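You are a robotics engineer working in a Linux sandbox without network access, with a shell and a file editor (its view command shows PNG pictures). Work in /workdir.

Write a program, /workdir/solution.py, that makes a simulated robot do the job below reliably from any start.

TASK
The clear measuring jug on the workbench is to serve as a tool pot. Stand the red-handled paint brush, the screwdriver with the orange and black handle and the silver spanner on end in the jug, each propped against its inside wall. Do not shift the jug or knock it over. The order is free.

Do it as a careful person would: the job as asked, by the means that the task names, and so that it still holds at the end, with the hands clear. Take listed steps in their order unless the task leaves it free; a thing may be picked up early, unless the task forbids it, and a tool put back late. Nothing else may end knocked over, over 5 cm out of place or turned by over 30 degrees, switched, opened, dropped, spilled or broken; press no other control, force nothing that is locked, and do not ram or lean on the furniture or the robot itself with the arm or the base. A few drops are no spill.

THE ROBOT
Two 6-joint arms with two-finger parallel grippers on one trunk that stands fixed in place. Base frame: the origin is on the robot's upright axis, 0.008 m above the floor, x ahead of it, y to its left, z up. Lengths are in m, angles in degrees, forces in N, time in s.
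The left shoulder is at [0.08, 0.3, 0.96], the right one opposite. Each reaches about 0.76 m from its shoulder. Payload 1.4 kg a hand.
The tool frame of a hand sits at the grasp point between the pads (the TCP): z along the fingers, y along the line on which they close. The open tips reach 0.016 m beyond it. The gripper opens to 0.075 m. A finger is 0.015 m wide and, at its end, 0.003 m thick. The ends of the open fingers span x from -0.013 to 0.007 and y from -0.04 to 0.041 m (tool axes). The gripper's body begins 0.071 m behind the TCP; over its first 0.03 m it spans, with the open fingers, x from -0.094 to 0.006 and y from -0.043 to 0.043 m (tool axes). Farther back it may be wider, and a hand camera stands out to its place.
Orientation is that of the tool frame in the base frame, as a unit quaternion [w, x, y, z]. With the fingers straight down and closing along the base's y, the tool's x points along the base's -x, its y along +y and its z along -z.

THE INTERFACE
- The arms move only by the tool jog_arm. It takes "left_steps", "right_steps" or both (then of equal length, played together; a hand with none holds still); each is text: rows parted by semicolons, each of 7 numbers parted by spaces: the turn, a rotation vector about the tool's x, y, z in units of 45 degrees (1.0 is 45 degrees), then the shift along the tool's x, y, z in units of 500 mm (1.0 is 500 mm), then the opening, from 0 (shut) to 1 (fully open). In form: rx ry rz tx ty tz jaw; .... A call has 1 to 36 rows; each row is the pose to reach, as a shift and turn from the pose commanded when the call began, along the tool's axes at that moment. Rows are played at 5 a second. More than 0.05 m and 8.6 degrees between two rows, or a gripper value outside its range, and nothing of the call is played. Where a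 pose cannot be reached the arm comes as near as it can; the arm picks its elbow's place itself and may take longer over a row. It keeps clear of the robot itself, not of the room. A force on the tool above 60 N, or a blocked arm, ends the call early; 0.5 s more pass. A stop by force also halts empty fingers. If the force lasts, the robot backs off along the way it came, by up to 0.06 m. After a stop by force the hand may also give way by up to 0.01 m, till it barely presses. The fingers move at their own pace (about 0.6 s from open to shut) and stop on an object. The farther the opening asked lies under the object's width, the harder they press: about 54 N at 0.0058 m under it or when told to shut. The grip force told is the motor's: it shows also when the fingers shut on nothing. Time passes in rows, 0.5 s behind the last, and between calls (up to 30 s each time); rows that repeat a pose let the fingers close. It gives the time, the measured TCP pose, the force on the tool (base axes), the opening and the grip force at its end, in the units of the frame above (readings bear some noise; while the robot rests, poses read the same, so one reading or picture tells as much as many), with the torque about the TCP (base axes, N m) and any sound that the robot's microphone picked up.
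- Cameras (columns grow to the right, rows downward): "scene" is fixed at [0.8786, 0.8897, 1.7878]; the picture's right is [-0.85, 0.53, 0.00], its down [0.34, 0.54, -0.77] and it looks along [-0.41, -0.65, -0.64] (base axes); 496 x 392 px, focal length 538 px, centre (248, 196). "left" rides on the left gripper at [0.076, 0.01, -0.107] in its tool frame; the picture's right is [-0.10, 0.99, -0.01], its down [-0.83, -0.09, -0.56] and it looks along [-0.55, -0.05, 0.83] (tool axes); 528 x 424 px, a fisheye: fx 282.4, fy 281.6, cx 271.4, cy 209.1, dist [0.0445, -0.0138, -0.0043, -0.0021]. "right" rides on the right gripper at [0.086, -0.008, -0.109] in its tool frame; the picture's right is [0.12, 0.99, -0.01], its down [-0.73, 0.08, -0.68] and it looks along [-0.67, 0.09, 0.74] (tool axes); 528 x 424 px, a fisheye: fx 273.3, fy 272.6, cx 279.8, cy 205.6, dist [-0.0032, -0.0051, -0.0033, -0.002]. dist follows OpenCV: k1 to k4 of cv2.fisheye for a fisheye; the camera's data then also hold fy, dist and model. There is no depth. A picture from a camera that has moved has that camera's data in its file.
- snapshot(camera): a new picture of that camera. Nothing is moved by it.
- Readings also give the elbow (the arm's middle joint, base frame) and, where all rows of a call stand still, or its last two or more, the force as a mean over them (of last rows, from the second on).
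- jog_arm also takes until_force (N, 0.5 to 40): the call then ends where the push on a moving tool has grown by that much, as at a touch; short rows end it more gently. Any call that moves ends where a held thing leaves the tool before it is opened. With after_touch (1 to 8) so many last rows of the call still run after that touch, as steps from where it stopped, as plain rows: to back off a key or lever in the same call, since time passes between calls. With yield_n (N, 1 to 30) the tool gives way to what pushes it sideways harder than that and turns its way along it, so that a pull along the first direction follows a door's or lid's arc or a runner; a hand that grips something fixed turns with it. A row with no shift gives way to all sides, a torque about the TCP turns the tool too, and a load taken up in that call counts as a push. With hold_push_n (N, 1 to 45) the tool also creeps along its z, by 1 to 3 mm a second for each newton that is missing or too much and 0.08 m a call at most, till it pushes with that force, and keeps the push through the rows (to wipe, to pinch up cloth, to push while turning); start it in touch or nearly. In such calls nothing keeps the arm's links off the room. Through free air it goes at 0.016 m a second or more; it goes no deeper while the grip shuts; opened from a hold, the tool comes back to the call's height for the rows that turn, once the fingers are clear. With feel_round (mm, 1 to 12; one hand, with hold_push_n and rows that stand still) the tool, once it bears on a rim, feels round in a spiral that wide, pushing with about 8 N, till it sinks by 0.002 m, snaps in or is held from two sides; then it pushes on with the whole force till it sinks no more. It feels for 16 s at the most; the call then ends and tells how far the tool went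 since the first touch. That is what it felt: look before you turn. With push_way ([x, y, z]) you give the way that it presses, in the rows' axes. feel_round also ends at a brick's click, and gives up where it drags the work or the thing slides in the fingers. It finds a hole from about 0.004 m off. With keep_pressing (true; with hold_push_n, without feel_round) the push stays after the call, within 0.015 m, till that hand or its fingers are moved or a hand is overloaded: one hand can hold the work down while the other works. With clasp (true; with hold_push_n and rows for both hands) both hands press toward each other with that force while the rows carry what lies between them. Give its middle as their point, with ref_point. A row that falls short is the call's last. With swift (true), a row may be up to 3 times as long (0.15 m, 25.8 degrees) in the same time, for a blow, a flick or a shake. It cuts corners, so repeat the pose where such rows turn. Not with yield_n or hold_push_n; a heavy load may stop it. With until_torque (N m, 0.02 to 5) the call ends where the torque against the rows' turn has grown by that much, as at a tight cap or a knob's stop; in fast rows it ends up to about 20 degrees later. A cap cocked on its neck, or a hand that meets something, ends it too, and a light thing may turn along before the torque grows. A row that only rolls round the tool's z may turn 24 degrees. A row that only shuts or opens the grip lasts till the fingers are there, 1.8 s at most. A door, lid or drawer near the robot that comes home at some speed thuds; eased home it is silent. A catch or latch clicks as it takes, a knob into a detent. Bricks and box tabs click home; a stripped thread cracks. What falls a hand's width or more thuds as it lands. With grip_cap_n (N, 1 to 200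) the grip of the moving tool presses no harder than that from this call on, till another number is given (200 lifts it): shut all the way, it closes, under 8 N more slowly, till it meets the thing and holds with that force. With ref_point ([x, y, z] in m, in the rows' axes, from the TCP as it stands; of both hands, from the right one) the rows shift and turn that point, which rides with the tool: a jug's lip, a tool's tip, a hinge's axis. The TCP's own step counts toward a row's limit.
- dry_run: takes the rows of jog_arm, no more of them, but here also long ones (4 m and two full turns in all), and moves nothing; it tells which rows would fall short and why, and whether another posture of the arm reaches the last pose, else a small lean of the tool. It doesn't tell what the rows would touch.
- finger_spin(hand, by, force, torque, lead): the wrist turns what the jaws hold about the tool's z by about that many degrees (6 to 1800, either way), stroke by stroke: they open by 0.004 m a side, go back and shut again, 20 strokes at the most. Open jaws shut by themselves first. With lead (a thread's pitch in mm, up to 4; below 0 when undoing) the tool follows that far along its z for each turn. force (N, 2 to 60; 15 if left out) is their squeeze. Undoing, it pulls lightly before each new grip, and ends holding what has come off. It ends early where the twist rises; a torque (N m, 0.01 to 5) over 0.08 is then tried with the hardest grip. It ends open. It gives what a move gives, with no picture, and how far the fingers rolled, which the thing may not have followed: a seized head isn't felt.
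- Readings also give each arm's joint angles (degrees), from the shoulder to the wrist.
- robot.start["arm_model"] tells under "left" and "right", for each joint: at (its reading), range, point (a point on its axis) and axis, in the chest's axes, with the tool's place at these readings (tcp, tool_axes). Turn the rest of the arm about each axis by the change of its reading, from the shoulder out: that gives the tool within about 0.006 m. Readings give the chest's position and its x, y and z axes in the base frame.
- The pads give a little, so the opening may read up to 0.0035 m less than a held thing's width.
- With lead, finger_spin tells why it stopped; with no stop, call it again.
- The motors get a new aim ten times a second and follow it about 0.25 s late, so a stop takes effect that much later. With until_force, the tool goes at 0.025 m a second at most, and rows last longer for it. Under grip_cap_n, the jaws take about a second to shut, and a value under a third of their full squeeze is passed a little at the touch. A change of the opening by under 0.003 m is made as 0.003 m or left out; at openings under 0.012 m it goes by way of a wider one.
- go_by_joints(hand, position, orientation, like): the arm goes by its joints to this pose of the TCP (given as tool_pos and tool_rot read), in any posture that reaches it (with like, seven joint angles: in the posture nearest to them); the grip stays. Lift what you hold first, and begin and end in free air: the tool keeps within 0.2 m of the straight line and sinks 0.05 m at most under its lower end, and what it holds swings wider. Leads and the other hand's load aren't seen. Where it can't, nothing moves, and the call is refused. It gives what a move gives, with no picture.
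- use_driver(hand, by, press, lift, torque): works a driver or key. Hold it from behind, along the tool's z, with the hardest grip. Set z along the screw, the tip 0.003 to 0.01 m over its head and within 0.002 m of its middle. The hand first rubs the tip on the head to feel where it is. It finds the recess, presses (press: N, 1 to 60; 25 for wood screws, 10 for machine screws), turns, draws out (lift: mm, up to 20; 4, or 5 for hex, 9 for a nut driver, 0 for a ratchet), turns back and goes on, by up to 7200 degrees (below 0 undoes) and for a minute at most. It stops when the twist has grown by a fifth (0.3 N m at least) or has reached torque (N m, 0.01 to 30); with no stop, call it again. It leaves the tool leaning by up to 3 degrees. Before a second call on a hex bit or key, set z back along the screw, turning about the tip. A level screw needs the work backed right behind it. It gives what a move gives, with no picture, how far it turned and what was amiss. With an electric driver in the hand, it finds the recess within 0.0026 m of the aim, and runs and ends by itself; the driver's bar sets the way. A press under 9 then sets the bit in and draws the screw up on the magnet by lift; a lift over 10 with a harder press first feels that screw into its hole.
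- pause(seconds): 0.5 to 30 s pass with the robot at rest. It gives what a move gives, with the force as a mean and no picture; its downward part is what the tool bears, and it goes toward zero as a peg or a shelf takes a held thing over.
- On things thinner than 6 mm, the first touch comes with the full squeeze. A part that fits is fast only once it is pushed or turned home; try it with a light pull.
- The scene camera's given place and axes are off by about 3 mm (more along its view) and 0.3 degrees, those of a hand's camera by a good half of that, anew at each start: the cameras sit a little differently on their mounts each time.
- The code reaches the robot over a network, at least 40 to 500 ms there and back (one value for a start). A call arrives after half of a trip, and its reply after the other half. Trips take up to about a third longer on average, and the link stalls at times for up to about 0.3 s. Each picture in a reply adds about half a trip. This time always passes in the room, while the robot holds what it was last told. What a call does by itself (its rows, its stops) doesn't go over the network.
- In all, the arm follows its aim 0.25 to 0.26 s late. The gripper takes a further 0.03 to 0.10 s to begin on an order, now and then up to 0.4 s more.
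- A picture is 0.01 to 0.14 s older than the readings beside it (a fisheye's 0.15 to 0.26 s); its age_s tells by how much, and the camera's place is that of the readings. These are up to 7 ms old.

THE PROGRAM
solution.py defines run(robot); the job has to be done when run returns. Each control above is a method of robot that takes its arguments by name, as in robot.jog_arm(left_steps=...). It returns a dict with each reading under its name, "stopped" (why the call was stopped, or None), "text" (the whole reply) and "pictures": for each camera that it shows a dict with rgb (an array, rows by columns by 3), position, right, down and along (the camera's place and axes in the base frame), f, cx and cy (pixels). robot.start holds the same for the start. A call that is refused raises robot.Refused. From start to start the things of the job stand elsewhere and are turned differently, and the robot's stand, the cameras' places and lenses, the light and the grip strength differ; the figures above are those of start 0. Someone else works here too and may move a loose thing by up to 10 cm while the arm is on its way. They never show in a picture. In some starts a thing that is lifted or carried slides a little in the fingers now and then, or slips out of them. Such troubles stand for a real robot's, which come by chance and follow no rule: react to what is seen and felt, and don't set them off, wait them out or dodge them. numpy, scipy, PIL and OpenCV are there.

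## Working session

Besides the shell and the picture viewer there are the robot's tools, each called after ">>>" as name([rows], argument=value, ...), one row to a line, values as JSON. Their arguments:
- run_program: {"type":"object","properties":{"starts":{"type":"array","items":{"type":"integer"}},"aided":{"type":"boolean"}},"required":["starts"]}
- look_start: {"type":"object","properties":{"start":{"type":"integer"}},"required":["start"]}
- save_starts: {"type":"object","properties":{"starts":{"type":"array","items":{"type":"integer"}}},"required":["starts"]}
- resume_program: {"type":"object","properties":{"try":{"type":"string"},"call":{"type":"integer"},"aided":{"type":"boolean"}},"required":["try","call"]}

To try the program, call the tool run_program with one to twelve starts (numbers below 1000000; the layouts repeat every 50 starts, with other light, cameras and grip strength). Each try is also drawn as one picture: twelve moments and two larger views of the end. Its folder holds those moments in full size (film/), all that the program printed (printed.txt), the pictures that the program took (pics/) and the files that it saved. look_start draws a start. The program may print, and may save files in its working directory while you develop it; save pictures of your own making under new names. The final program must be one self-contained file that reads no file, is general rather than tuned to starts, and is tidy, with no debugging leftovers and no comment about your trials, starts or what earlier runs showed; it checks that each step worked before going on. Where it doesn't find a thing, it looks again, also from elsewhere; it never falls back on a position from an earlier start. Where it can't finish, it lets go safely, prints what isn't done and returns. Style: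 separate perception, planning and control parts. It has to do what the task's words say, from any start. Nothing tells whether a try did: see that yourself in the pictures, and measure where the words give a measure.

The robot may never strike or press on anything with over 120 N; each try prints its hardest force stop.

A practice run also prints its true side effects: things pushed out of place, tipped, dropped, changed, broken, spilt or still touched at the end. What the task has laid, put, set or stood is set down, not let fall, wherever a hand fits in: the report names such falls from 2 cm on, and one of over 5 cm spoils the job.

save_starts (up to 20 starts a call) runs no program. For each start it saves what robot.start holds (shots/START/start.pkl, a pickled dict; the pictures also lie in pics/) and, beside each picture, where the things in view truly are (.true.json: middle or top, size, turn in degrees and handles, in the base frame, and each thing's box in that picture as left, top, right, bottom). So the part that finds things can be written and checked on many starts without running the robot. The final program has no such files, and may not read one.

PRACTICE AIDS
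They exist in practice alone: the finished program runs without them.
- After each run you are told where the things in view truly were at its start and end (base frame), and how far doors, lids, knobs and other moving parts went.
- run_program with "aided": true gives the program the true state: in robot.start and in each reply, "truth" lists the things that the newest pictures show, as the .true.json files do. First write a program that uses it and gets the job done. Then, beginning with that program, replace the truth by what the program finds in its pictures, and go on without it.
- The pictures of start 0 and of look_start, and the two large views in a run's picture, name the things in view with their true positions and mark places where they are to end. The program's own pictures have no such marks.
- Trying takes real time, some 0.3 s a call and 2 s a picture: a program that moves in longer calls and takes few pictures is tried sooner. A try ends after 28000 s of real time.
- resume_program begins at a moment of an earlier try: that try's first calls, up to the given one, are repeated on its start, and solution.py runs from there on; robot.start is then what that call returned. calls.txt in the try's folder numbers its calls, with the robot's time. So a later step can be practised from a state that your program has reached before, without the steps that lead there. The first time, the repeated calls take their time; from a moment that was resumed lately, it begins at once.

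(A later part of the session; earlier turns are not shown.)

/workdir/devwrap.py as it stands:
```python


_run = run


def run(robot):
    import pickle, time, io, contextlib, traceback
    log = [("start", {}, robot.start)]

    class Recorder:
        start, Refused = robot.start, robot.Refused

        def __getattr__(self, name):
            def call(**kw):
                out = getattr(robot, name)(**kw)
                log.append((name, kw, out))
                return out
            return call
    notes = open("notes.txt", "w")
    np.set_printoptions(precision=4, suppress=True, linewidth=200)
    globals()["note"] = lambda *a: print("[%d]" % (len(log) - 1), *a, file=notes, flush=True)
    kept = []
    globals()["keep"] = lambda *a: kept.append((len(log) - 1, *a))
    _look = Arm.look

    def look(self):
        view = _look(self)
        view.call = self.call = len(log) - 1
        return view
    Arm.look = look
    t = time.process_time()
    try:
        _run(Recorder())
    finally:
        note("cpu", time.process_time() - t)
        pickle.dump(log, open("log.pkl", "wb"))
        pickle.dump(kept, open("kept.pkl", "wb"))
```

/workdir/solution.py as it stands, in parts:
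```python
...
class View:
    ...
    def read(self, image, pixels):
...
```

```bash
cd /workdir && sed -n 900,1300p solution.py
```

```text
    return np.maximum(1.0 - values / wanted, 0.0) ** 2


def grip_pose(tool, station, tilt, squint, flip=0.0):
    """A hand round a lying tool, its lowest fingertip on the bench, in the tool's frame."""
    R = turn(squint, 0, 0) @ turn(0, 0, flip) @ turn(0, -tilt, 0) @ turn(180.0, 0, 0)
    tips = FINGER_FRONT * np.abs(R[..., 2, 0]) + (tool.section(station)[0] + 0.003) * np.abs(R[..., 2, 1])
    bite = (tips - tool.height) / R[..., 2, 2]
    return Pose(vector(station, 0.0, 0.0), R) @ Pose(vector(0.001, 0.0, bite - FINGER_TIP))


class Scene:
    """What is known of the room."""

    def __init__(self, bench, jug, lying):
        self.bench, self.jug = bench, jug
        self.lying, self.standing = lying, {}  # poses of the tools on the bench and of those in the jug

    def tool_distance(self, points, without=None):
        nearest = np.ones(points.shape[:-1])
        for tool, pose in {**self.lying, **self.standing}.items():
            if tool is not without:
                nearest = np.minimum(nearest, tool.distance(pose, points))
        return nearest

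    def distance(self, points, without=None):
        return np.minimum(self.jug.distance(points), self.tool_distance(points, without))


class Planner:
    """Plans the motions of one arm in a scene. All searches minimise sums of lacking margins."""

    HOVER = 0.06
    WORKABLE = 1.0  # the highest cost at which a plan is still taken

    def __init__(self, calibration, scene):
        self.calibration, self.kinematics, self.scene = calibration, calibration.kinematics, scene
        self.pivot = self.kinematics.points[0]
        self.side = np.sign(self.pivot[1])

    def strain(self, hand):
        slack, spare = self.calibration.margins(hand)
        return lack(slack, 8.0) + lack(spare - 0.002, 0.012)

    def above(self, hand, height):
        """A hand pose raised, and drawn in as far as the arm's reach demands."""
        hand = hand.shifted(height * UP)
        missing = max(0.003 + 0.15 * height - self.calibration.margins(hand)[1], 0.0)
        return self.calibration.attainable(hand.shifted(1.1 * missing * level(azimuth_of(self.pivot - hand.p))))

    def body(self, q, opening):
        """Centres and radii of balls that fill the hand, the wrist and the forearm."""
        k = self.kinematics
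        links, balls = k.links(q), hand_balls(opening, self.calibration.mount)
        forearm = k.points[3] + np.array([[0.0], [0.2], [0.4]]) * (k.points[2] - k.points[3])
        centres = [(links[5] @ k.tool).apply(balls[:, :3]), links[3].apply([k.wrist + [0.065, 0.0, 0.0]]),
                   links[2].apply(forearm)]
        return np.concatenate(centres, -2), np.r_[balls[:, 3], 0.04, 0.045, 0.04, 0.04]

    def hand_cost(self, hand, opening, without, wanted=0.02):
        """Cost of a hand pose down on the bench, and of the way down to it past the jug's rim."""
        centres, radii = self.body(self.kinematics.inverse(hand), opening)
        bench, jug = self.scene.bench, self.scene.jug
        passing = centres + np.clip(jug.mouth[2] - 0.008 - centres[..., 2:], 0.0, self.HOVER) * UP
        return (self.strain(hand) + lack(np.min(self.scene.tool_distance(centres, without) - radii, -1), wanted)
                + lack(np.min(jug.distance(passing) - radii, -1) - 0.005, max(wanted, 0.02))
                + lack(np.min((centres[..., 2] - radii)[..., radii > 0.01], -1) - bench.height, 0.025)
                + 0.3 * np.minimum(lack(np.min(bench.room(centres) - radii, -1), 0.015), 1.5))

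    def grip_cost(self, hand, opening, tool):
        """Cost of a grasp; a finger at the bench's edge should be the higher one, or it would shut on the edge."""
        tips = hand.apply([[0.0, side * opening / 2, FINGER_TIP] for side in (-1, 1)])
        hooked = ramp(self.scene.bench.inside(tips), 0.02, 0.008) * ramp(tips[..., 2] - tips[..., ::-1, 2], 0.003, 0.0)
        return self.hand_cost(hand, opening, tool) + 0.5 * hooked.max(-1)

    def bed_cost(self, tool, pose):
        """Cost of leaving a tool lying in a pose."""
        centres, radii, bench = pose.apply(tool.balls[:, :3]), tool.balls[:, 3], self.scene.bench
        return (lack(np.min(self.scene.distance(centres, tool) - radii, -1), 0.03)
                + 0.5 * lack(np.min(bench.room(centres) - radii, -1), 0.025)
                + lack(bench.inside(pose.apply([tool.balance, 0.0, 0.0])) - 0.03, 0.05)
                + 0.3 * lack(bench.inside(centres).min(-1), 0.04))

    def take_cost(self, tool, pose, tilt, squint):
        grip = grip_pose(tool, tool.hold, tilt, squint)
        return (self.grip_cost(pose @ grip, self.opening_for(tool, tool.hold), tool)
                + 0.3 * ((tilt - 12.0) / 14.0) ** 4 + 0.3 * (squint / tool.squint) ** 4
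                + 0.02 * ((tilt - 12.0) / 14.0) ** 2 + 0.02 * (squint / tool.squint) ** 2)

    @staticmethod
    def opening_for(tool, station):
        return 2.0 * tool.section(station)[0] + 0.028

    def plan_take(self, tool):
        """A grasp near the head from which the tool can be stood up."""
        pose = self.scene.lying[tool]
        x, value = climb(lambda x: -self.take_cost(tool, pose, *x.T), [12.0, 0.0], [10.0, tool.squint], 6, 60)
        return -value, Take(grip_pose(tool, tool.hold, *x), self.opening_for(tool, tool.hold))

    def plan_shift(self, tool):
        """A grasp at the waist, and a place to lay the tool where it can then be taken by its head."""
        pose = self.scene.lying[tool]
        yaw, outward = azimuth_of(pose.R[:, 0]), azimuth_of(pose.p - self.pivot)
        opening = self.opening_for(tool, np.linspace(*tool.waist)).max()

        def unpack(x, flip):
            return (grip_pose(tool, np.clip(x[..., 7], *tool.waist), x[..., 0], x[..., 1], flip),
                    tool.lying(x[..., 2], x[..., 3], x[..., 4], self.scene.bench.height))

        def cost(x, flip):
            grip, goal = unpack(x, flip)
            return (self.grip_cost(pose @ grip, opening, tool) + self.hand_cost(goal @ grip, opening, tool)
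                    + self.bed_cost(tool, goal) + 1.5 * self.take_cost(tool, goal, x[:, 5], x[:, 6])
                    + 0.2 * (x[:, 0] / 45.0) ** 4 + 0.1 * (x[:, 1] / tool.squint) ** 4
                    + 2.0 * np.sum((goal.p - pose.p) ** 2, 1) + 0.03 * ((x[:, 7] - tool.balance) / 0.04) ** 2)

        plans = []
        for flip in (0.0, 180.0):
            if abs(wrap(yaw + flip - outward)) > 50.0:
                for heading in (outward - 85.0, outward + 85.0):
                    start = [15.0, 0.0, *(self.pivot + 0.47 * level(outward))[:2], heading, 12.0, 0.0, tool.balance]
                    x, value = climb(lambda x: -cost(x, flip), start, [15, 5, 0.04, 0.05, 20, 6, 4, 0.025], 12, 120)
                    grip, goal = unpack(x, flip)
                    plans.append((-value, Shift(grip, opening, goal)))
        return min(plans, key=lambda plan: plan[0])

    def plan_rake(self, tool):
        """A place behind the tool for both open fingers, or for one, and the pull that brings it toward the arm."""
        pose, opening = self.scene.lying[tool], 0.07
        away = 90.0 * np.sign(pose.R[:, 1] @ (pose.p - self.pivot))
        inward = -pose.R @ level(away)
        needed = np.clip(np.linalg.norm((pose.p - self.pivot)[:2]) - 0.48, 0.04, 0.2)

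        def grip(x, roll):
            tip = [0.0, -np.sign(roll) * (opening / 2 + 0.003), FINGER_TIP] if roll else [FINGER_FRONT, 0.0, FINGER_TIP]
            spot = vector(x[..., 0], np.sign(away) * x[..., 1], -tool.height)
            return Pose(spot, hand_axes(away, x[..., 2], roll)) @ Pose(np.negative(tip))

        def cost(x, roll):
            hand, pull = pose @ grip(x, roll), x[:, 3:] * inward
            return (self.hand_cost(hand, opening, None, 0.008) + lack(x[:, 1], 0.015)
                    + np.max([self.hand_cost(hand.shifted(share * pull), opening, tool)
                              + self.bed_cost(tool, pose.shifted(share * pull)) for share in (0.4, 0.7, 1.0)], 0)
                    + 0.2 * ((x[:, 0] - tool.balance) / (0.004 if roll else 0.02)) ** 2 + 0.15 * bool(roll)
                    + 10.0 * x[:, 1] ** 2 + 0.4 * (x[:, 3] / needed - 1.0) ** 2 + lack(x[:, 3] - 0.02, 0.02))

        def run_up(hand):
            """How far the fingers go before they meet the tool."""
            ways, balls = np.arange(0.0, 0.06, 0.002), hand_balls(opening, self.calibration.mount)
            gaps = tool.distance(pose, hand.shifted(np.outer(ways, inward)).apply(balls[:, :3])) - balls[:, 3]
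            return ways[np.maximum(gaps.min(1), 0.0).argmin()]

        plans = []
        for roll in (0.0, -90.0, 90.0):
            x, value = climb(lambda x: -cost(x, roll), [tool.balance, 0.04, 35.0, needed], [0.005, 0.01, 10.0, 0.03])
            plans.append((-value, Rake(grip(x, roll), opening, (x[3] + run_up(pose @ grip(x, roll))) * inward)))
        return min(plans, key=lambda plan: plan[0])

    def plan_rest(self, load):
        """A free place on the bench to lay a held tool down."""
        tool = load.tool
        grip, opening = grip_pose(tool, load.station, 12.0, 0.0), self.opening_for(tool, load.station)

        def cost(x):
            goal = tool.lying(*x.T, self.scene.bench.height)
            return self.hand_cost(goal @ grip, opening, None) + self.bed_cost(tool, goal)

        starts = [[*(self.pivot + 0.45 * level(0.0))[:2], yaw] for yaw in range(0, 360, 30)]
        x = climb(lambda x: -cost(x), starts, [0.05, 0.06, 20.0])[0]
        return Shift(grip, opening, tool.lying(*x, self.scene.bench.height))

    def plan_stand(self, load):
        """Nine tool poses from above the jug's mouth down to its floor, and four over to its wall."""
        tool, jug, grip = load.tool, self.scene.jug, load.seat.inverse()
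        width, thick = tool.section(tool.foot - Jug.HEIGHT)
        held = 2.0 * tool.section(load.station)[0]
        down, over = np.linspace(0.0, 1.0, 9)[:, None], np.linspace(0.25, 1.0, 4)[:, None]

        def path(x):
            foot, gate, slant = (vector(x[:, k, None], x[:, k + 1, None], z)
                                 for k, z in ((0, Jug.FLOOR), (2, Jug.HEIGHT), (4, 1.0)))
            sector, facing = x[:, 6:7], x[:, 7:8]
            rise = unit((1.0 - down) * unit(slant) + down * unit(gate - foot))
            depth = down * np.linalg.norm(gate - foot, axis=-1, keepdims=True) - (1.0 - down) * 0.045
            bulk = thick + (width - thick) * np.abs(np.sin(np.radians(facing - sector)))[..., None]
            rest = Jug.HEIGHT * UP + (Jug.radius(Jug.HEIGHT) - Jug.WALL - 0.007 - bulk) * level(sector)
            return tool.standing(jug.base + np.hstack([gate - depth * rise, np.repeat(foot, len(over), 1)]),
                                 np.hstack([rise, gate + over * (rest - gate) - foot]), facing)

        def gaps(centres, radii):
            return np.min([jug.distance(centres) - radii, self.scene.tool_distance(centres) - radii], -1)

        def terms(x):
            """What must be met, and what is wished for."""
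            poses = path(x)
            hands = poses @ grip
            leaving = self.withdrawal(hands[:, -1:])
            wall, neighbours = gaps(poses.apply(tool.balls[:, :3]), tool.balls[:, 3])
            hand_wall, hand_neighbours = np.min(
                [gaps(*self.body(self.kinematics.inverse(hand), opening)).min(-1)
                 for hand, opening in ((hands[:, 6::2], held), (leaving, held + 0.02))], 0)
            overhang = unit(poses.R[:, -1] @ [tool.balance - tool.foot, -tool.toe, 0.0])
            lean, skew = (np.degrees(np.arcsin(np.sum(overhang * level(x[:, 6] + a), 1))) for a in (0.0, 90.0))
            needs = [self.strain(hands).max(1), lack(wall[:, :4].min(1), 0.022), lack(wall[:, :9].min(1), 0.014),
                     lack(wall.min(1), 0.006), lack(hand_wall, 0.016), lack(neighbours.min(1) + 0.005, 0.007),
                     0.5 * lack(hand_neighbours, 0.016), 0.5 * self.strain(leaving).max(1)]
            wishes = [0.3 * lack(neighbours[:, :5].min(1), 0.02), 0.3 * lack(neighbours.min(1), 0.009),
                      0.8 * lack(lean - 4.0, 10.0), 0.3 * np.log1p((skew / 3.3) ** 2),
                      0.3 * np.sum(x[:, 4:6] ** 2, 1), 0.5 * (1.0 - np.cos(np.radians(x[:, 6] - tool.sector))),
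                      0.02 * lack(self.side * wrap(180.0 - x[:, 7]), 10.0),
                      0.1 * tool.flat * (np.sin(np.radians(x[:, 7] - x[:, 6])) / 0.4) ** 2]
            return needs, wishes

        def score(x):
            return -sum(map(sum, terms(x)))

        home, x, value = azimuth_of(self.pivot - jug.base), None, -np.inf
        for sector in tool.sector + np.array([0.0, -45.0, 45.0, -90.0, 90.0, -150.0, 150.0]):
            if value < -0.35:
                side, slant = 0.02 * level(sector)[:2], 0.1 * level(home)[:2]
                starts = [[*side, *side, *slant, sector, home + swing] for swing in range(-40, 41, 20)]
                fit = climb(score, starts, [0.01, 0.01, 0.01, 0.01, 0.12, 0.12, 15.0, 15.0], 16, 100)
                x, value = max((x, value), fit, key=lambda fit: fit[1])
        return float(np.max(terms(x[None])[0])), path(x[None])[0]

    @staticmethod
    def withdrawal(hand):
        """Hand poses that draw the open fingers back from a standing tool."""
        back = np.array([0.0, 0.02, 0.04, 0.07])[:, None]
        return (hand @ Pose(-back * UP)).shifted(0.3 * back * UP)

    def plan_view(self, target, wide, azimuth, elevation, distance):
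        """A hand pose whose camera looks at a target from about that side, its picture's width along wide."""
        mount = self.calibration.mount
        free_middle = (np.degrees(np.arctan2(mount.R[0, 2], mount.R[2, 2])) + 10.0) / 2

        def hand(x):
            a, e, d, roll = np.moveaxis(x, -1, 0)
            sight = -unit(level(a) + np.tan(np.radians(e))[..., None] * UP)
            narrow = unit(np.cross(wide, sight))
            R = np.stack([narrow, np.cross(sight, narrow), sight], -1) @ turn(0, 0, roll) @ turn(0, -free_middle, 0)
            return Pose(target - d[..., None] * sight, R) @ Pose(-mount.p)

        def cost(x):
            return (3.0 * self.hand_cost(hand(x), 0.0, None, 0.07) + np.sin(np.radians(x[:, 3])) ** 2
                    + 0.1 * np.sum(((x[:, :3] - [azimuth, elevation, distance]) / [20.0, 10.0, 0.04]) ** 2, 1))

        starts = [[azimuth, elevation, distance, roll] for roll in (0.0, 180.0)]
        return hand(climb(lambda x: -cost(x), starts, [20.0, 10.0, 0.03, 30.0], 7, 80)[0])

    def plan_watch(self, azimuth=138.0, elevation=25.0):
        """A pose at the arm's own side from which its camera sees the jug and the room above it."""
        return self.plan_view(self.scene.jug.mouth + 0.01 * UP, UP, azimuth * self.side, elevation, 0.33)

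    def plan_route(self, start, goal, opening, load, other):
        """The least room along a way through the air, and its hand poses; other holds the balls of the other arm."""
        shares = np.linspace(0.0, 1.0, 25)[:, None]
        q0, q1 = self.kinematics.inverse(start), self.kinematics.inverse(goal)
        bench, (others, other_radii) = self.scene.bench, (part[other[1] >= 0.02] for part in other)
        others, other_radii = np.vstack([others, other[0][:1]]), np.r_[other_radii + 0.02, 0.04]
        farthest = max(np.linalg.norm((pose.p - self.pivot)[:2]) for pose in (start, goal))

        def joints(x):
            return (q0 + shares * (q1 - q0) + np.sin(np.pi * shares) * x[..., None, :6]
                    + np.sin(2 * np.pi * shares) * x[..., None, 6:])

        def terms(x):
            q = joints(x)[:, :-1]
            hands, (centres, radii), astray = self.kinematics.forward(q), self.body(q, opening), 0.0
            if load:
                carried = (hands @ load.seat).apply(load.tool.balls[::-2, :3])
                centres, radii = np.concatenate([centres, carried], -2), np.r_[radii, load.tool.balls[::-2, 3]]
                astray = 0.1 * lack(bench.inside(carried.mean(-2)), 0.07)
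            apart = np.linalg.norm(centres[..., ::4, None, :] - others, axis=-1) - other_radii
            fixed = np.min([self.scene.distance(centres), centres[..., 2] - bench.height - 0.01,
                            bench.room(centres) + 0.01, np.max(centres[..., ::2] - ARM_PLATE, -1)], 0)
            slack, spare = self.calibration.margins(hands)
            room = np.min([np.min(fixed - radii, -1), apart.min((-1, -2)), 0.008 * slack, 8.0 * spare], 0)
            leaving = ramp(np.linalg.norm(hands.p - start.p, axis=-1), 0.06, 0.01)
            room += leaving * np.maximum(0.012 - room[:, :1], 0.0)
            beyond = np.linalg.norm((hands.p - self.pivot)[..., :2], axis=-1) - farthest
            return room[:, 1:].min(1), np.mean(lack(room, 0.05) + astray + lack(0.04 - beyond, 0.04), 1)

        def cost(x):
            least, crowding = terms(x)
            return 3.0 * lack(least, 0.025) + crowding + 0.1 * np.sum((x / 30.0) ** 2, 1)

        x = np.zeros(12)
        if cost(x[None])[0] > 0.03:
            x = climb(lambda x: -cost(x), x, np.repeat([12.0, 5.0], 6), 12, 50)[0]
        return float(terms(x[None])[0][0]), self.kinematics.forward(joints(x)[1:])


# =============================================================================
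# Control: the arms
# =============================================================================

class Setback(Exception):
    """A step did not work."""


class Arm:
    """Moves one arm through true poses, keeps track of what it was told, and takes its camera's pictures."""

    BRISK, STEADY, GENTLE = (0.04, 7.5), (0.022, 5.0), (0.008, 2.0)  # the longest shift and turn in one row

    def __init__(self, robot, side):
        start = robot.start
        self.robot, self.side = robot, side
        self._read(start)
        self.aim, self.jaw = self.reading, self.opening
        chest = Pose(start["chest position"], np.transpose(start["chest axes"]))
        self.kinematics = Kinematics(start["arm_model"][side], chest)
        mount = self.reading.inverse() @ camera_pose(start["pictures"][side])
        self.calibration = Calibration(self.kinematics, self.reading, mount)
        self.wood = np.zeros(3, np.float32)

    def _read(self, reply):
        w, *xyz = reply[f"{self.side}_tool_rot"]
        self.reading = Pose(reply[f"{self.side}_tool_pos"], Rotation.from_quat([*xyz, w]).as_matrix())
        self.opening = reply[f"{self.side}_grip_width"]

    @property
    def pose(self):
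        return self.calibration.true_pose(self.reading)

    @property
    def command(self):
        return self.calibration.true_pose(self.aim)

    def look(self):
        view = View(self.robot.snapshot(camera=self.side)["pictures"][self.side], self.calibration, self.opening)
        view.colour -= self.wood
        return view

    def _play(self, aims, **options):
        for first in range(0, len(aims), 36):
            batch = aims[first:first + 36]
            steps = [self.aim.inverse() @ aim for aim in batch]
            jaw = np.clip(self.jaw / FULL_OPENING, 0.0, 1.0)
            rows = [" ".join(f"{v:.6f}" for v in (*rotvec_of(step.R) / 45.0, *step.p / 0.5, jaw)) for step in steps]
            try:
                reply = self.robot.jog_arm(**{f"{self.side}_steps": ";".join(rows)}, **options)
            except self.robot.Refused as refusal:
                raise Setback(f"a move was refused ({refusal})") from None
            self._read(reply)
            self.aim = batch[-1]
            if reply["stopped"] or any("out of reach" in key for key in reply):
                self._stay(reply)
                raise Setback(f"the {self.side} arm was stopped ({reply['stopped'] or 'out of reach'})")

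    def _stay(self, reply):
        """Make the present pose the commanded one, after a move that ended early."""
        self.aim = self.reading
        with suppress(self.robot.Refused):
            self._read(self.robot.go_by_joints(
                hand=self.side, position=reply[f"{self.side}_tool_pos"], orientation=reply[f"{self.side}_tool_rot"],
                like=reply[f"{self.side}_joint angles"]))

    def follow(self, poses, pace, **options):
        """Go through poses at an even pace."""
        marks = [self.aim] + [self.calibration.reading_for(self.calibration.attainable(pose)) for pose in poses]
        rows = np.cumsum([0.0] + [np.max(a.gap(b) / pace) + 1e-6 for a, b in zip(marks, marks[1:])])
        places = np.interp(np.linspace(0.0, rows[-1], int(rows[-1]) + 2)[1:-1], rows, np.arange(len(rows)))
        self._play([marks[int(k)].toward(marks[int(k) + 1], k % 1.0) for k in places] + 2 * marks[-1:], **options)

    def swing(self, goal):
        """Go to a pose with all joints turning evenly."""
        k = self.kinematics
        self.follow(k.forward(np.linspace(k.inverse(self.pose), k.inverse(goal), 13)[1:]), self.BRISK)

    def settle(self, goal, within=0.002):
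        """Add what is missing to the command, since the soft joints come to rest short of it."""
        for _ in range(4):
            if np.all(self.pose.gap(goal) < (within, 400.0 * within)):
                return
            aim, pose = self.command, self.pose
            self.follow([aim.toward(Pose(aim.p + goal.p - pose.p, goal.R @ pose.R.T @ aim.R), 0.85)], self.GENTLE)

    def touch_down(self, goal, lead):
        """Sink in small steps till the hand stops and the command lies lead below it, or more if it stops early."""
        self.settle(goal.shifted(0.010 * UP))
        heights = []
        for step in [0.005] + 14 * [0.003]:
            self._play([self.aim.shifted(-step * UP)])
            heights.append(self.pose.p[2] - goal.p[2])
            stalled = len(heights) > 3 and abs(heights[-3] - heights[-1]) < 0.0015
            if stalled and self.reading.p[2] - self.aim.p[2] > lead + np.clip(heights[-1] - 0.003, 0.0, 0.012):
                self._play([self.aim.shifted(0.003 * UP)])
                break
            if heights[-1] < -0.014:
                break

    def set_jaw(self, opening):
        self.jaw = opening
        self._play(3 * [self.aim])


# =============================================================================
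# Control: the job
# =============================================================================
```

```bash
cd /workdir && grep -n -B1 -A3 'pose, value = max(fits' parts/40_find.py; grep -nE 'note\(|keep\(' parts/*.py
```

```text
108-            fits.append(sharpen(tool, nudged(guess, x + [0.0, 0.0, flip]), best_views, 0.024, 0.001))
109:    pose, value = max(fits, key=lambda fit: fit[1])
110-    note("find", tool.name, pose.p, azimuth_of(pose.R[:, 0]).round(1), np.round([b for a, b in fits], 2))
111-    keep("fit", tool.name, pose.p, pose.R, value, [v.call for v in views])
112-    return pose, value
parts/30_view.py:247:    note("calibrate", len(first), crossing.sum(), shared)
parts/40_find.py:110:    note("find", tool.name, pose.p, azimuth_of(pose.R[:, 0]).round(1), np.round([b for a, b in fits], 2))
parts/40_find.py:111:    keep("fit", tool.name, pose.p, pose.R, value, [v.call for v in views])
parts/40_find.py:167:    note("held", tool.name, (x * [1000, 1000, 1000, 1, 1, 1000, 1000]).round(1), round(value, 2), crispness(tool, own.hand @ seats(x[None]), own))
parts/40_find.py:168:    keep("fit", tool.name, (own.hand @ seats(x)).p, (own.hand @ seats(x)).R, value, [v.call for v in (own, other) if v])
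parts/40_find.py:195:    note("standing", tool.name, x.round(3), np.round([b for a, b in fits], 2))
parts/40_find.py:196:    keep("fit", tool.name, poses(x).p, poses(x).R, value, [v.call for v in views])
parts/50_jug.py:53:    note("jug", [(np.round(a, 3), round(b, 2)) for a, b in fits])
parts/50_jug.py:72:    note("handle", best, value.max(), lead)
parts/60_plan.py:183:            note("rake", roll, x.round(3), round(value, 2), run_up(pose @ grip(x, roll)))
parts/60_plan.py:251:        note("stand", tool.name, x.round(3), *(np.ravel(t).round(2) for t in terms(x[None])))
parts/60_plan.py:319:        note("route", x.round(), terms(x[None]))
parts/70_control.py:56:            note(self.side, len(batch), self.pose.p, "lag", (1000 * (batch[-1].p - self.reading.p)).round(1), "F", reply[self.side + "_ft_force"], "w", self.opening, reply["stopped"] or "", *[v for k, v in reply.items() if "reach" in k or "sound" in k])
parts/70_control.py:103:        note("touch", (1000 * np.array(heights)).round(1), "off", (1000 * goal.local(self.pose.p)).round(1))
parts/80_job.py:99:        keep("cal", height, [arm.calibration.values for arm in self.arms], [arm.wood for arm in self.arms])
parts/80_job.py:101:        keep("jug", base)
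parts/80_job.py:161:        note("jug moved", (1000 * (base - jug.base)).round(1), round(value, 2))
parts/80_job.py:188:                    note("plan", arm.side, type(plan).__name__, round(cost, 2))
parts/80_job.py:201:        note("sight", tool.name, round(value, 2), (1000 * known.local(pose.p)[:2]).round(1), pose.gap(known)[1].round(1))
parts/80_job.py:202:        keep("fit", tool.name, pose.p, pose.R, value, [arm.call])
parts/80_job.py:335:        keep("release", tool.name, (arm.pose @ seat).p, (arm.pose @ seat).R)
parts/80_job.py:376:                note("SETBACK", tool.name, setback)
```

```bash
cd /workdir && cat > build.sh <<'EOF'
#!/bin/bash
# build.sh [final | main.py]
cd /workdir
if [ "$1" = final ]; then cat parts/*.py | python -c "
import sys,re
t=''.join(l for l in sys.stdin if not re.match(r'\s*(note|keep)\(',l))
t=t.replace('''    pose, value = max(fits, key=lambda fit: fit[1])
    return pose, value
''','''    return max(fits, key=lambda fit: fit[1])
''')
sys.stdout.write(t)" > solution.py
else cat parts/*.py $1 devwrap.py > solution.py; fi
python -m py_compile solution.py && wc -l solution.py
EOF
./build.sh final && python - <<'EOF'
import ast,builtins,collections,re
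src=open('/workdir/solution.py').read()
tree=ast.parse(src)
defs=[n.name for n in ast.walk(tree) if isinstance(n,(ast.FunctionDef,ast.ClassDef))]
for d in sorted(set(defs)):
    if len(re.findall(r'\b'+d+r'\b',src))<2 and not d.startswith('__'): print('unused def',d)
consts=set(re.findall(r'\b[A-Z][A-Z_]{2,}\b',src))
for c in consts:
    if len(re.findall(r'\b'+c+r'\b',src))<2: print('unused const',c)
# locals assigned but not read / undefined names
import symtable
def walk(t,outer):
    for s in t.get_symbols():
        if t.get_type()=='function' and s.is_assigned() and not s.is_referenced() and s.get_name()!='_':
            if not any(s.get_name() in [x.get_name() for x in c.get_symbols()] for c in t.get_children()):
                print('unused local',t.get_name(),s.get_name())
        if t.get_type()=='function' and s.is_parameter() and not s.is_referenced() and s.get_name() not in('self','.0'):
            if not any(s.get_name() in [x.get_name() for x in c.get_symbols()] for c in t.get_children()):
                print('unused param',t.get_name(),s.get_name())
        if s.is_global() and s.is_referenced() and s.get_name() not in outer and not hasattr(builtins,s.get_name()):
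            print('undefined',t.get_name(),s.get_name())
    for c in t.get_children(): walk(c,outer)
top=symtable.symtable(src,'s','exec')
walk(top,{s.get_name() for s in top.get_symbols() if s.is_assigned() or s.is_imported() or s.is_namespace()})
print('checked')
EOF
```

```text
1676 solution.py
unused const MORPH_OPEN
unused const MORPH_ELLIPSE
unused const RANSAC
unused const INTER_LINEAR
unused param hand_balls opening
unused local hand_balls x
unused local _trace stations
unused local _offsets mass
unused param _mask_own_hand opening
unused local _mask_own_hand side
unused local genexpr k
unused local genexpr k
unused param clearest tool
unused param clearest pose
unused param sharpen across
unused param score x
unused local find_propped eye
unused local find_standing feet
unused local find_jug score
unused local cost pull
unused local plan_stand side
unused local _play jaw
unused param follow pace
unused param __init__ robot
unused local follow_jug planner
checked
```

>>> run_program(starts=[203,217])

```text
start 203: the program ran to its end; ended at 469 s after 293 calls; force stops 0; side effects: none; picture: runs/024_start203/film.png
truly, at the start (base frame, m): paint brush middle [0.683, -0.218, 0.86], turned 93.0 degrees; measuring jug middle [0.641, 0.039, 0.924], turned -45.0 degrees; cross screwdriver middle [0.543, -0.182, 0.867], turned 43.0 degrees; spanner middle [0.559, 0.238, 0.855], turned -43.0 degrees; thick screw middle [0.724, 0.269, 0.855], turned -9.0 degrees; thick screw middle [0.763, 0.294, 0.855], turned -56.0 degrees; thick screw middle [0.811, 0.3, 0.855], turned -19.0 degrees; right workbench drawer middle [0.768, -0.194, 0.711], slid to 0.0 (shut 0.0, open 0.515); steel plate middle [0.805, -0.185, 0.855], turned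 -79.0 degrees; pine block middle [0.814, -0.404, 0.873], turned -93.0 degrees; middle workbench drawer middle [0.791, 0.269, 0.711], slid to 0.0 (shut 0.0, open 0.515); right started screw middle [0.816, 0.458, 0.908], slid to 0.0 (shut 0.0, open 0.022)
truly, at the end (base frame, m): paint brush middle [0.612, 0.017, 0.961], turned 54.0 degrees; measuring jug middle [0.641, 0.039, 0.924], turned -45.0 degrees; cross screwdriver middle [0.657, 0.04, 0.956], turned 153.0 degrees; spanner middle [0.607, 0.085, 0.939], turned -63.0 degrees; steel plate middle [0.805, -0.185, 0.855], turned -79.0 degrees; thick screw middle [0.724, 0.269, 0.855], turned -9.0 degrees; bench charger plug middle [0.835, -0.049, 0.858], turned -93.0 degrees; sanding block middle [0.815, 0.032, 0.866], turned -3.0 degrees; thick screw middle [0.763, 0.294, 0.855], turned -56.0 degrees
truly, parts that move: right workbench drawer slides from 0 (shut) to 515 (open) mm: 0 at the start, 0 to 0 on the way, 0 at the end; middle workbench drawer slides from 0 (shut) to 515 (open) mm: 0 at the start, 0 to 0 on the way, 0 at the end; right started screw slides from 0 (shut) to 22 (open) mm: 0 at the start, 0 to 0 on the way, 0 at the end; driver chuck turns from 0 (shut) to 360 (open) degrees: 0 at the start, 0 to 0 on the way, 0 at the end; driver trigger slides from 0 (shut) to 7 (open) mm: -0 at the start, -0 to -0 on the way, -0 at the end; middle started screw slides from 0 (shut) to 22 (open) mm: 0 at the start, 0 to 0 on the way, 0 at the end; driver pack gauge button slides from 0 (shut) to 2 (open) mm: -0 at the start, -0 to -0 on the way, -0 at the end; bench grinder switch turns from -7 (shut) to 7 (open) degrees: -7 at the start, -7 to -7 on the way, -7 at the end
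All three tools stand in the jug

start 217: the program ran to its end; ended at 377 s after 264 calls; force stops 0; side effects: none; picture: runs/024_start217/film.png
truly, at the start (base frame, m): paint brush middle [0.541, -0.224, 0.859], turned 95.0 degrees; measuring jug middle [0.464, 0.011, 0.923], turned -101.0 degrees; cross screwdriver middle [0.456, -0.217, 0.866], turned -69.0 degrees; spanner middle [0.51, 0.188, 0.855], turned -48.0 degrees; thick screw middle [0.597, 0.281, 0.854], turned 55.0 degrees; thick screw middle [0.642, 0.388, 0.854], turned -107.0 degrees; thick screw middle [0.673, 0.286, 0.854], turned 19.0 degrees; pine block middle [0.667, -0.353, 0.873], turned -70.0 degrees; right started screw middle [0.634, 0.486, 0.908], slid to 0.0 (shut 0.0, open 0.022); steel plate middle [0.69, -0.152, 0.855], turned -88.0 degrees; bench battery charger middle [0.704, 0.179, 0.876], turned -80.0 degrees; middle started screw middle [0.631, 0.556, 0.908], slid to 0.0 (shut 0.0, open 0.022); sanding block middle [0.671, 0.062, 0.866], turned 2.0 degrees; driver chuck middle [0.721, 0.357, 1.041], turned to 0.0 degrees (shut 0.0, open 360.0); wire brush middle [0.797, -0.289, 0.871], turned -91.0 degrees; bench charger plug middle [0.67, -0.003, 0.858], turned -101.0 degrees
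truly, at the end (base frame, m): paint brush middle [0.463, -0.015, 0.962], turned 77.0 degrees; measuring jug middle [0.463, 0.011, 0.923], turned -100.0 degrees; cross screwdriver middle [0.469, 0.031, 0.945], turned -176.0 degrees; spanner middle [0.445, 0.06, 0.94], turned -58.0 degrees; bench charger plug middle [0.67, -0.003, 0.858], turned -101.0 degrees; steel plate middle [0.69, -0.152, 0.855], turned -88.0 degrees; thick screw middle [0.597, 0.281, 0.854], turned 55.0 degrees; sanding block middle [0.671, 0.062, 0.866], turned 2.0 degrees; pine block middle [0.667, -0.353, 0.873], turned -70.0 degrees
truly, parts that move: right started screw slides from 0 (shut) to 22 (open) mm: 0 at the start, 0 to 0 on the way, 0 at the end; middle started screw slides from 0 (shut) to 22 (open) mm: 0 at the start, 0 to 0 on the way, 0 at the end; driver chuck turns from 0 (shut) to 360 (open) degrees: 0 at the start, 0 to 0 on the way, 0 at the end; driver trigger slides from 0 (shut) to 7 (open) mm: -0 at the start, -0 to -0 on the way, -0 at the end; left started screw slides from 0 (shut) to 22 (open) mm: 0 at the start, 0 to 0 on the way, 0 at the end; driver pack gauge button slides from 0 (shut) to 2 (open) mm: -0 at the start, -0 to -0 on the way, -0 at the end; bench grinder switch turns from -7 (shut) to 7 (open) degrees: -7 at the start, -7 to -7 on the way, -7 at the end; right workbench drawer slides from 0 (shut) to 515 (open) mm: 0 at the start, 0 to 0 on the way, 0 at the end
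All three tools stand in the jug
```

View /workdir/runs/024_start217/film.png

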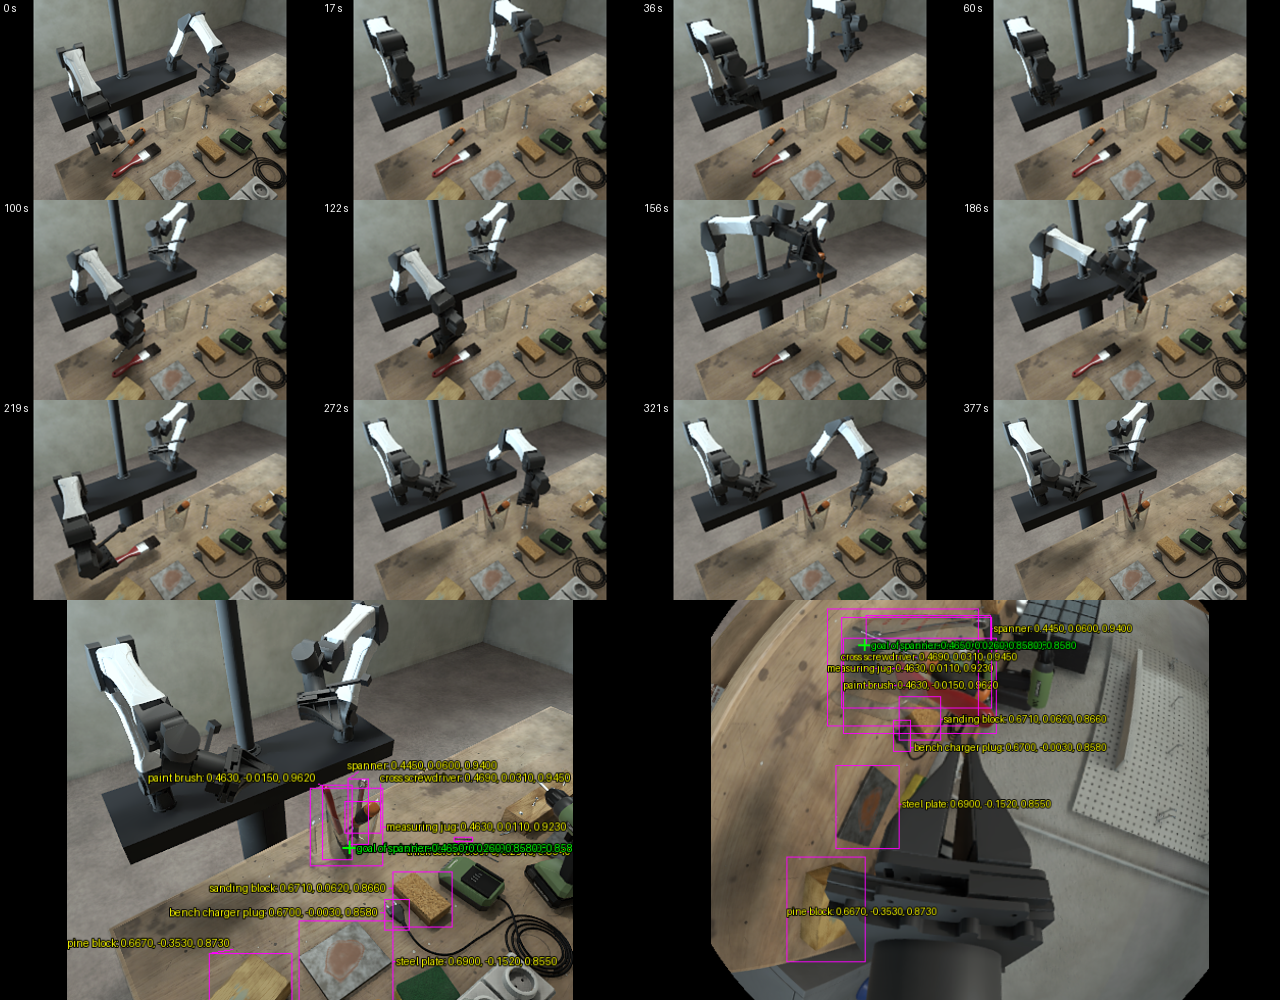

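```bash
cd /workdir && cat ends.py; ls runs/024_start217 runs/024_start217/film; ls runs/024_start217/pics | tail -6
```

```text
# ends.py glob: last two pictures of each run, cropped round the jug, upright
from show import *
ims=[]
for run in sorted(glob.glob('runs/'+sys.argv[1]),key=lambda r:int(r.split('start')[1])):
    R=Run(run)
    for side in HANDS:
        v=R.view([i for i,l in enumerate(R.L) if l[0]=='snapshot' and l[1]['camera']==side][-1]);v.free[:]=1
        c=R.jug.base+.11*UP;s=unit(c-v.pose.p);r=unit(np.cross(s,UP));d=np.cross(s,r)
        x,y=np.meshgrid(np.linspace(-.11,.11,310),np.linspace(-.14,.12,366))
        im=v.sample(v.rgb.astype(np.float32),c+x[...,None]*r+y[...,None]*d)[0];im=np.clip(im*130/im.mean(),0,255).astype(np.uint8).copy()
        cv2.putText(im,run[9:]+side[0],(5,20),0,.7,(255,255,0),2);ims.append(im)
mont(ims,'pics/a.png',6,1.)
runs/024_start217:
calls.txt
film
film.png
pics
printed.txt
solution.py

runs/024_start217/film:
00_0s.png
01_17s.png
02_36s.png
03_60s.png
04_100s.png
05_122s.png
06_156s.png
07_186s.png
08_219s.png
09_272s.png
10_321s.png
11_377s.png
280_left.json
280_left.png
297_left.json
297_left.png
298_right.json
298_right.png
```

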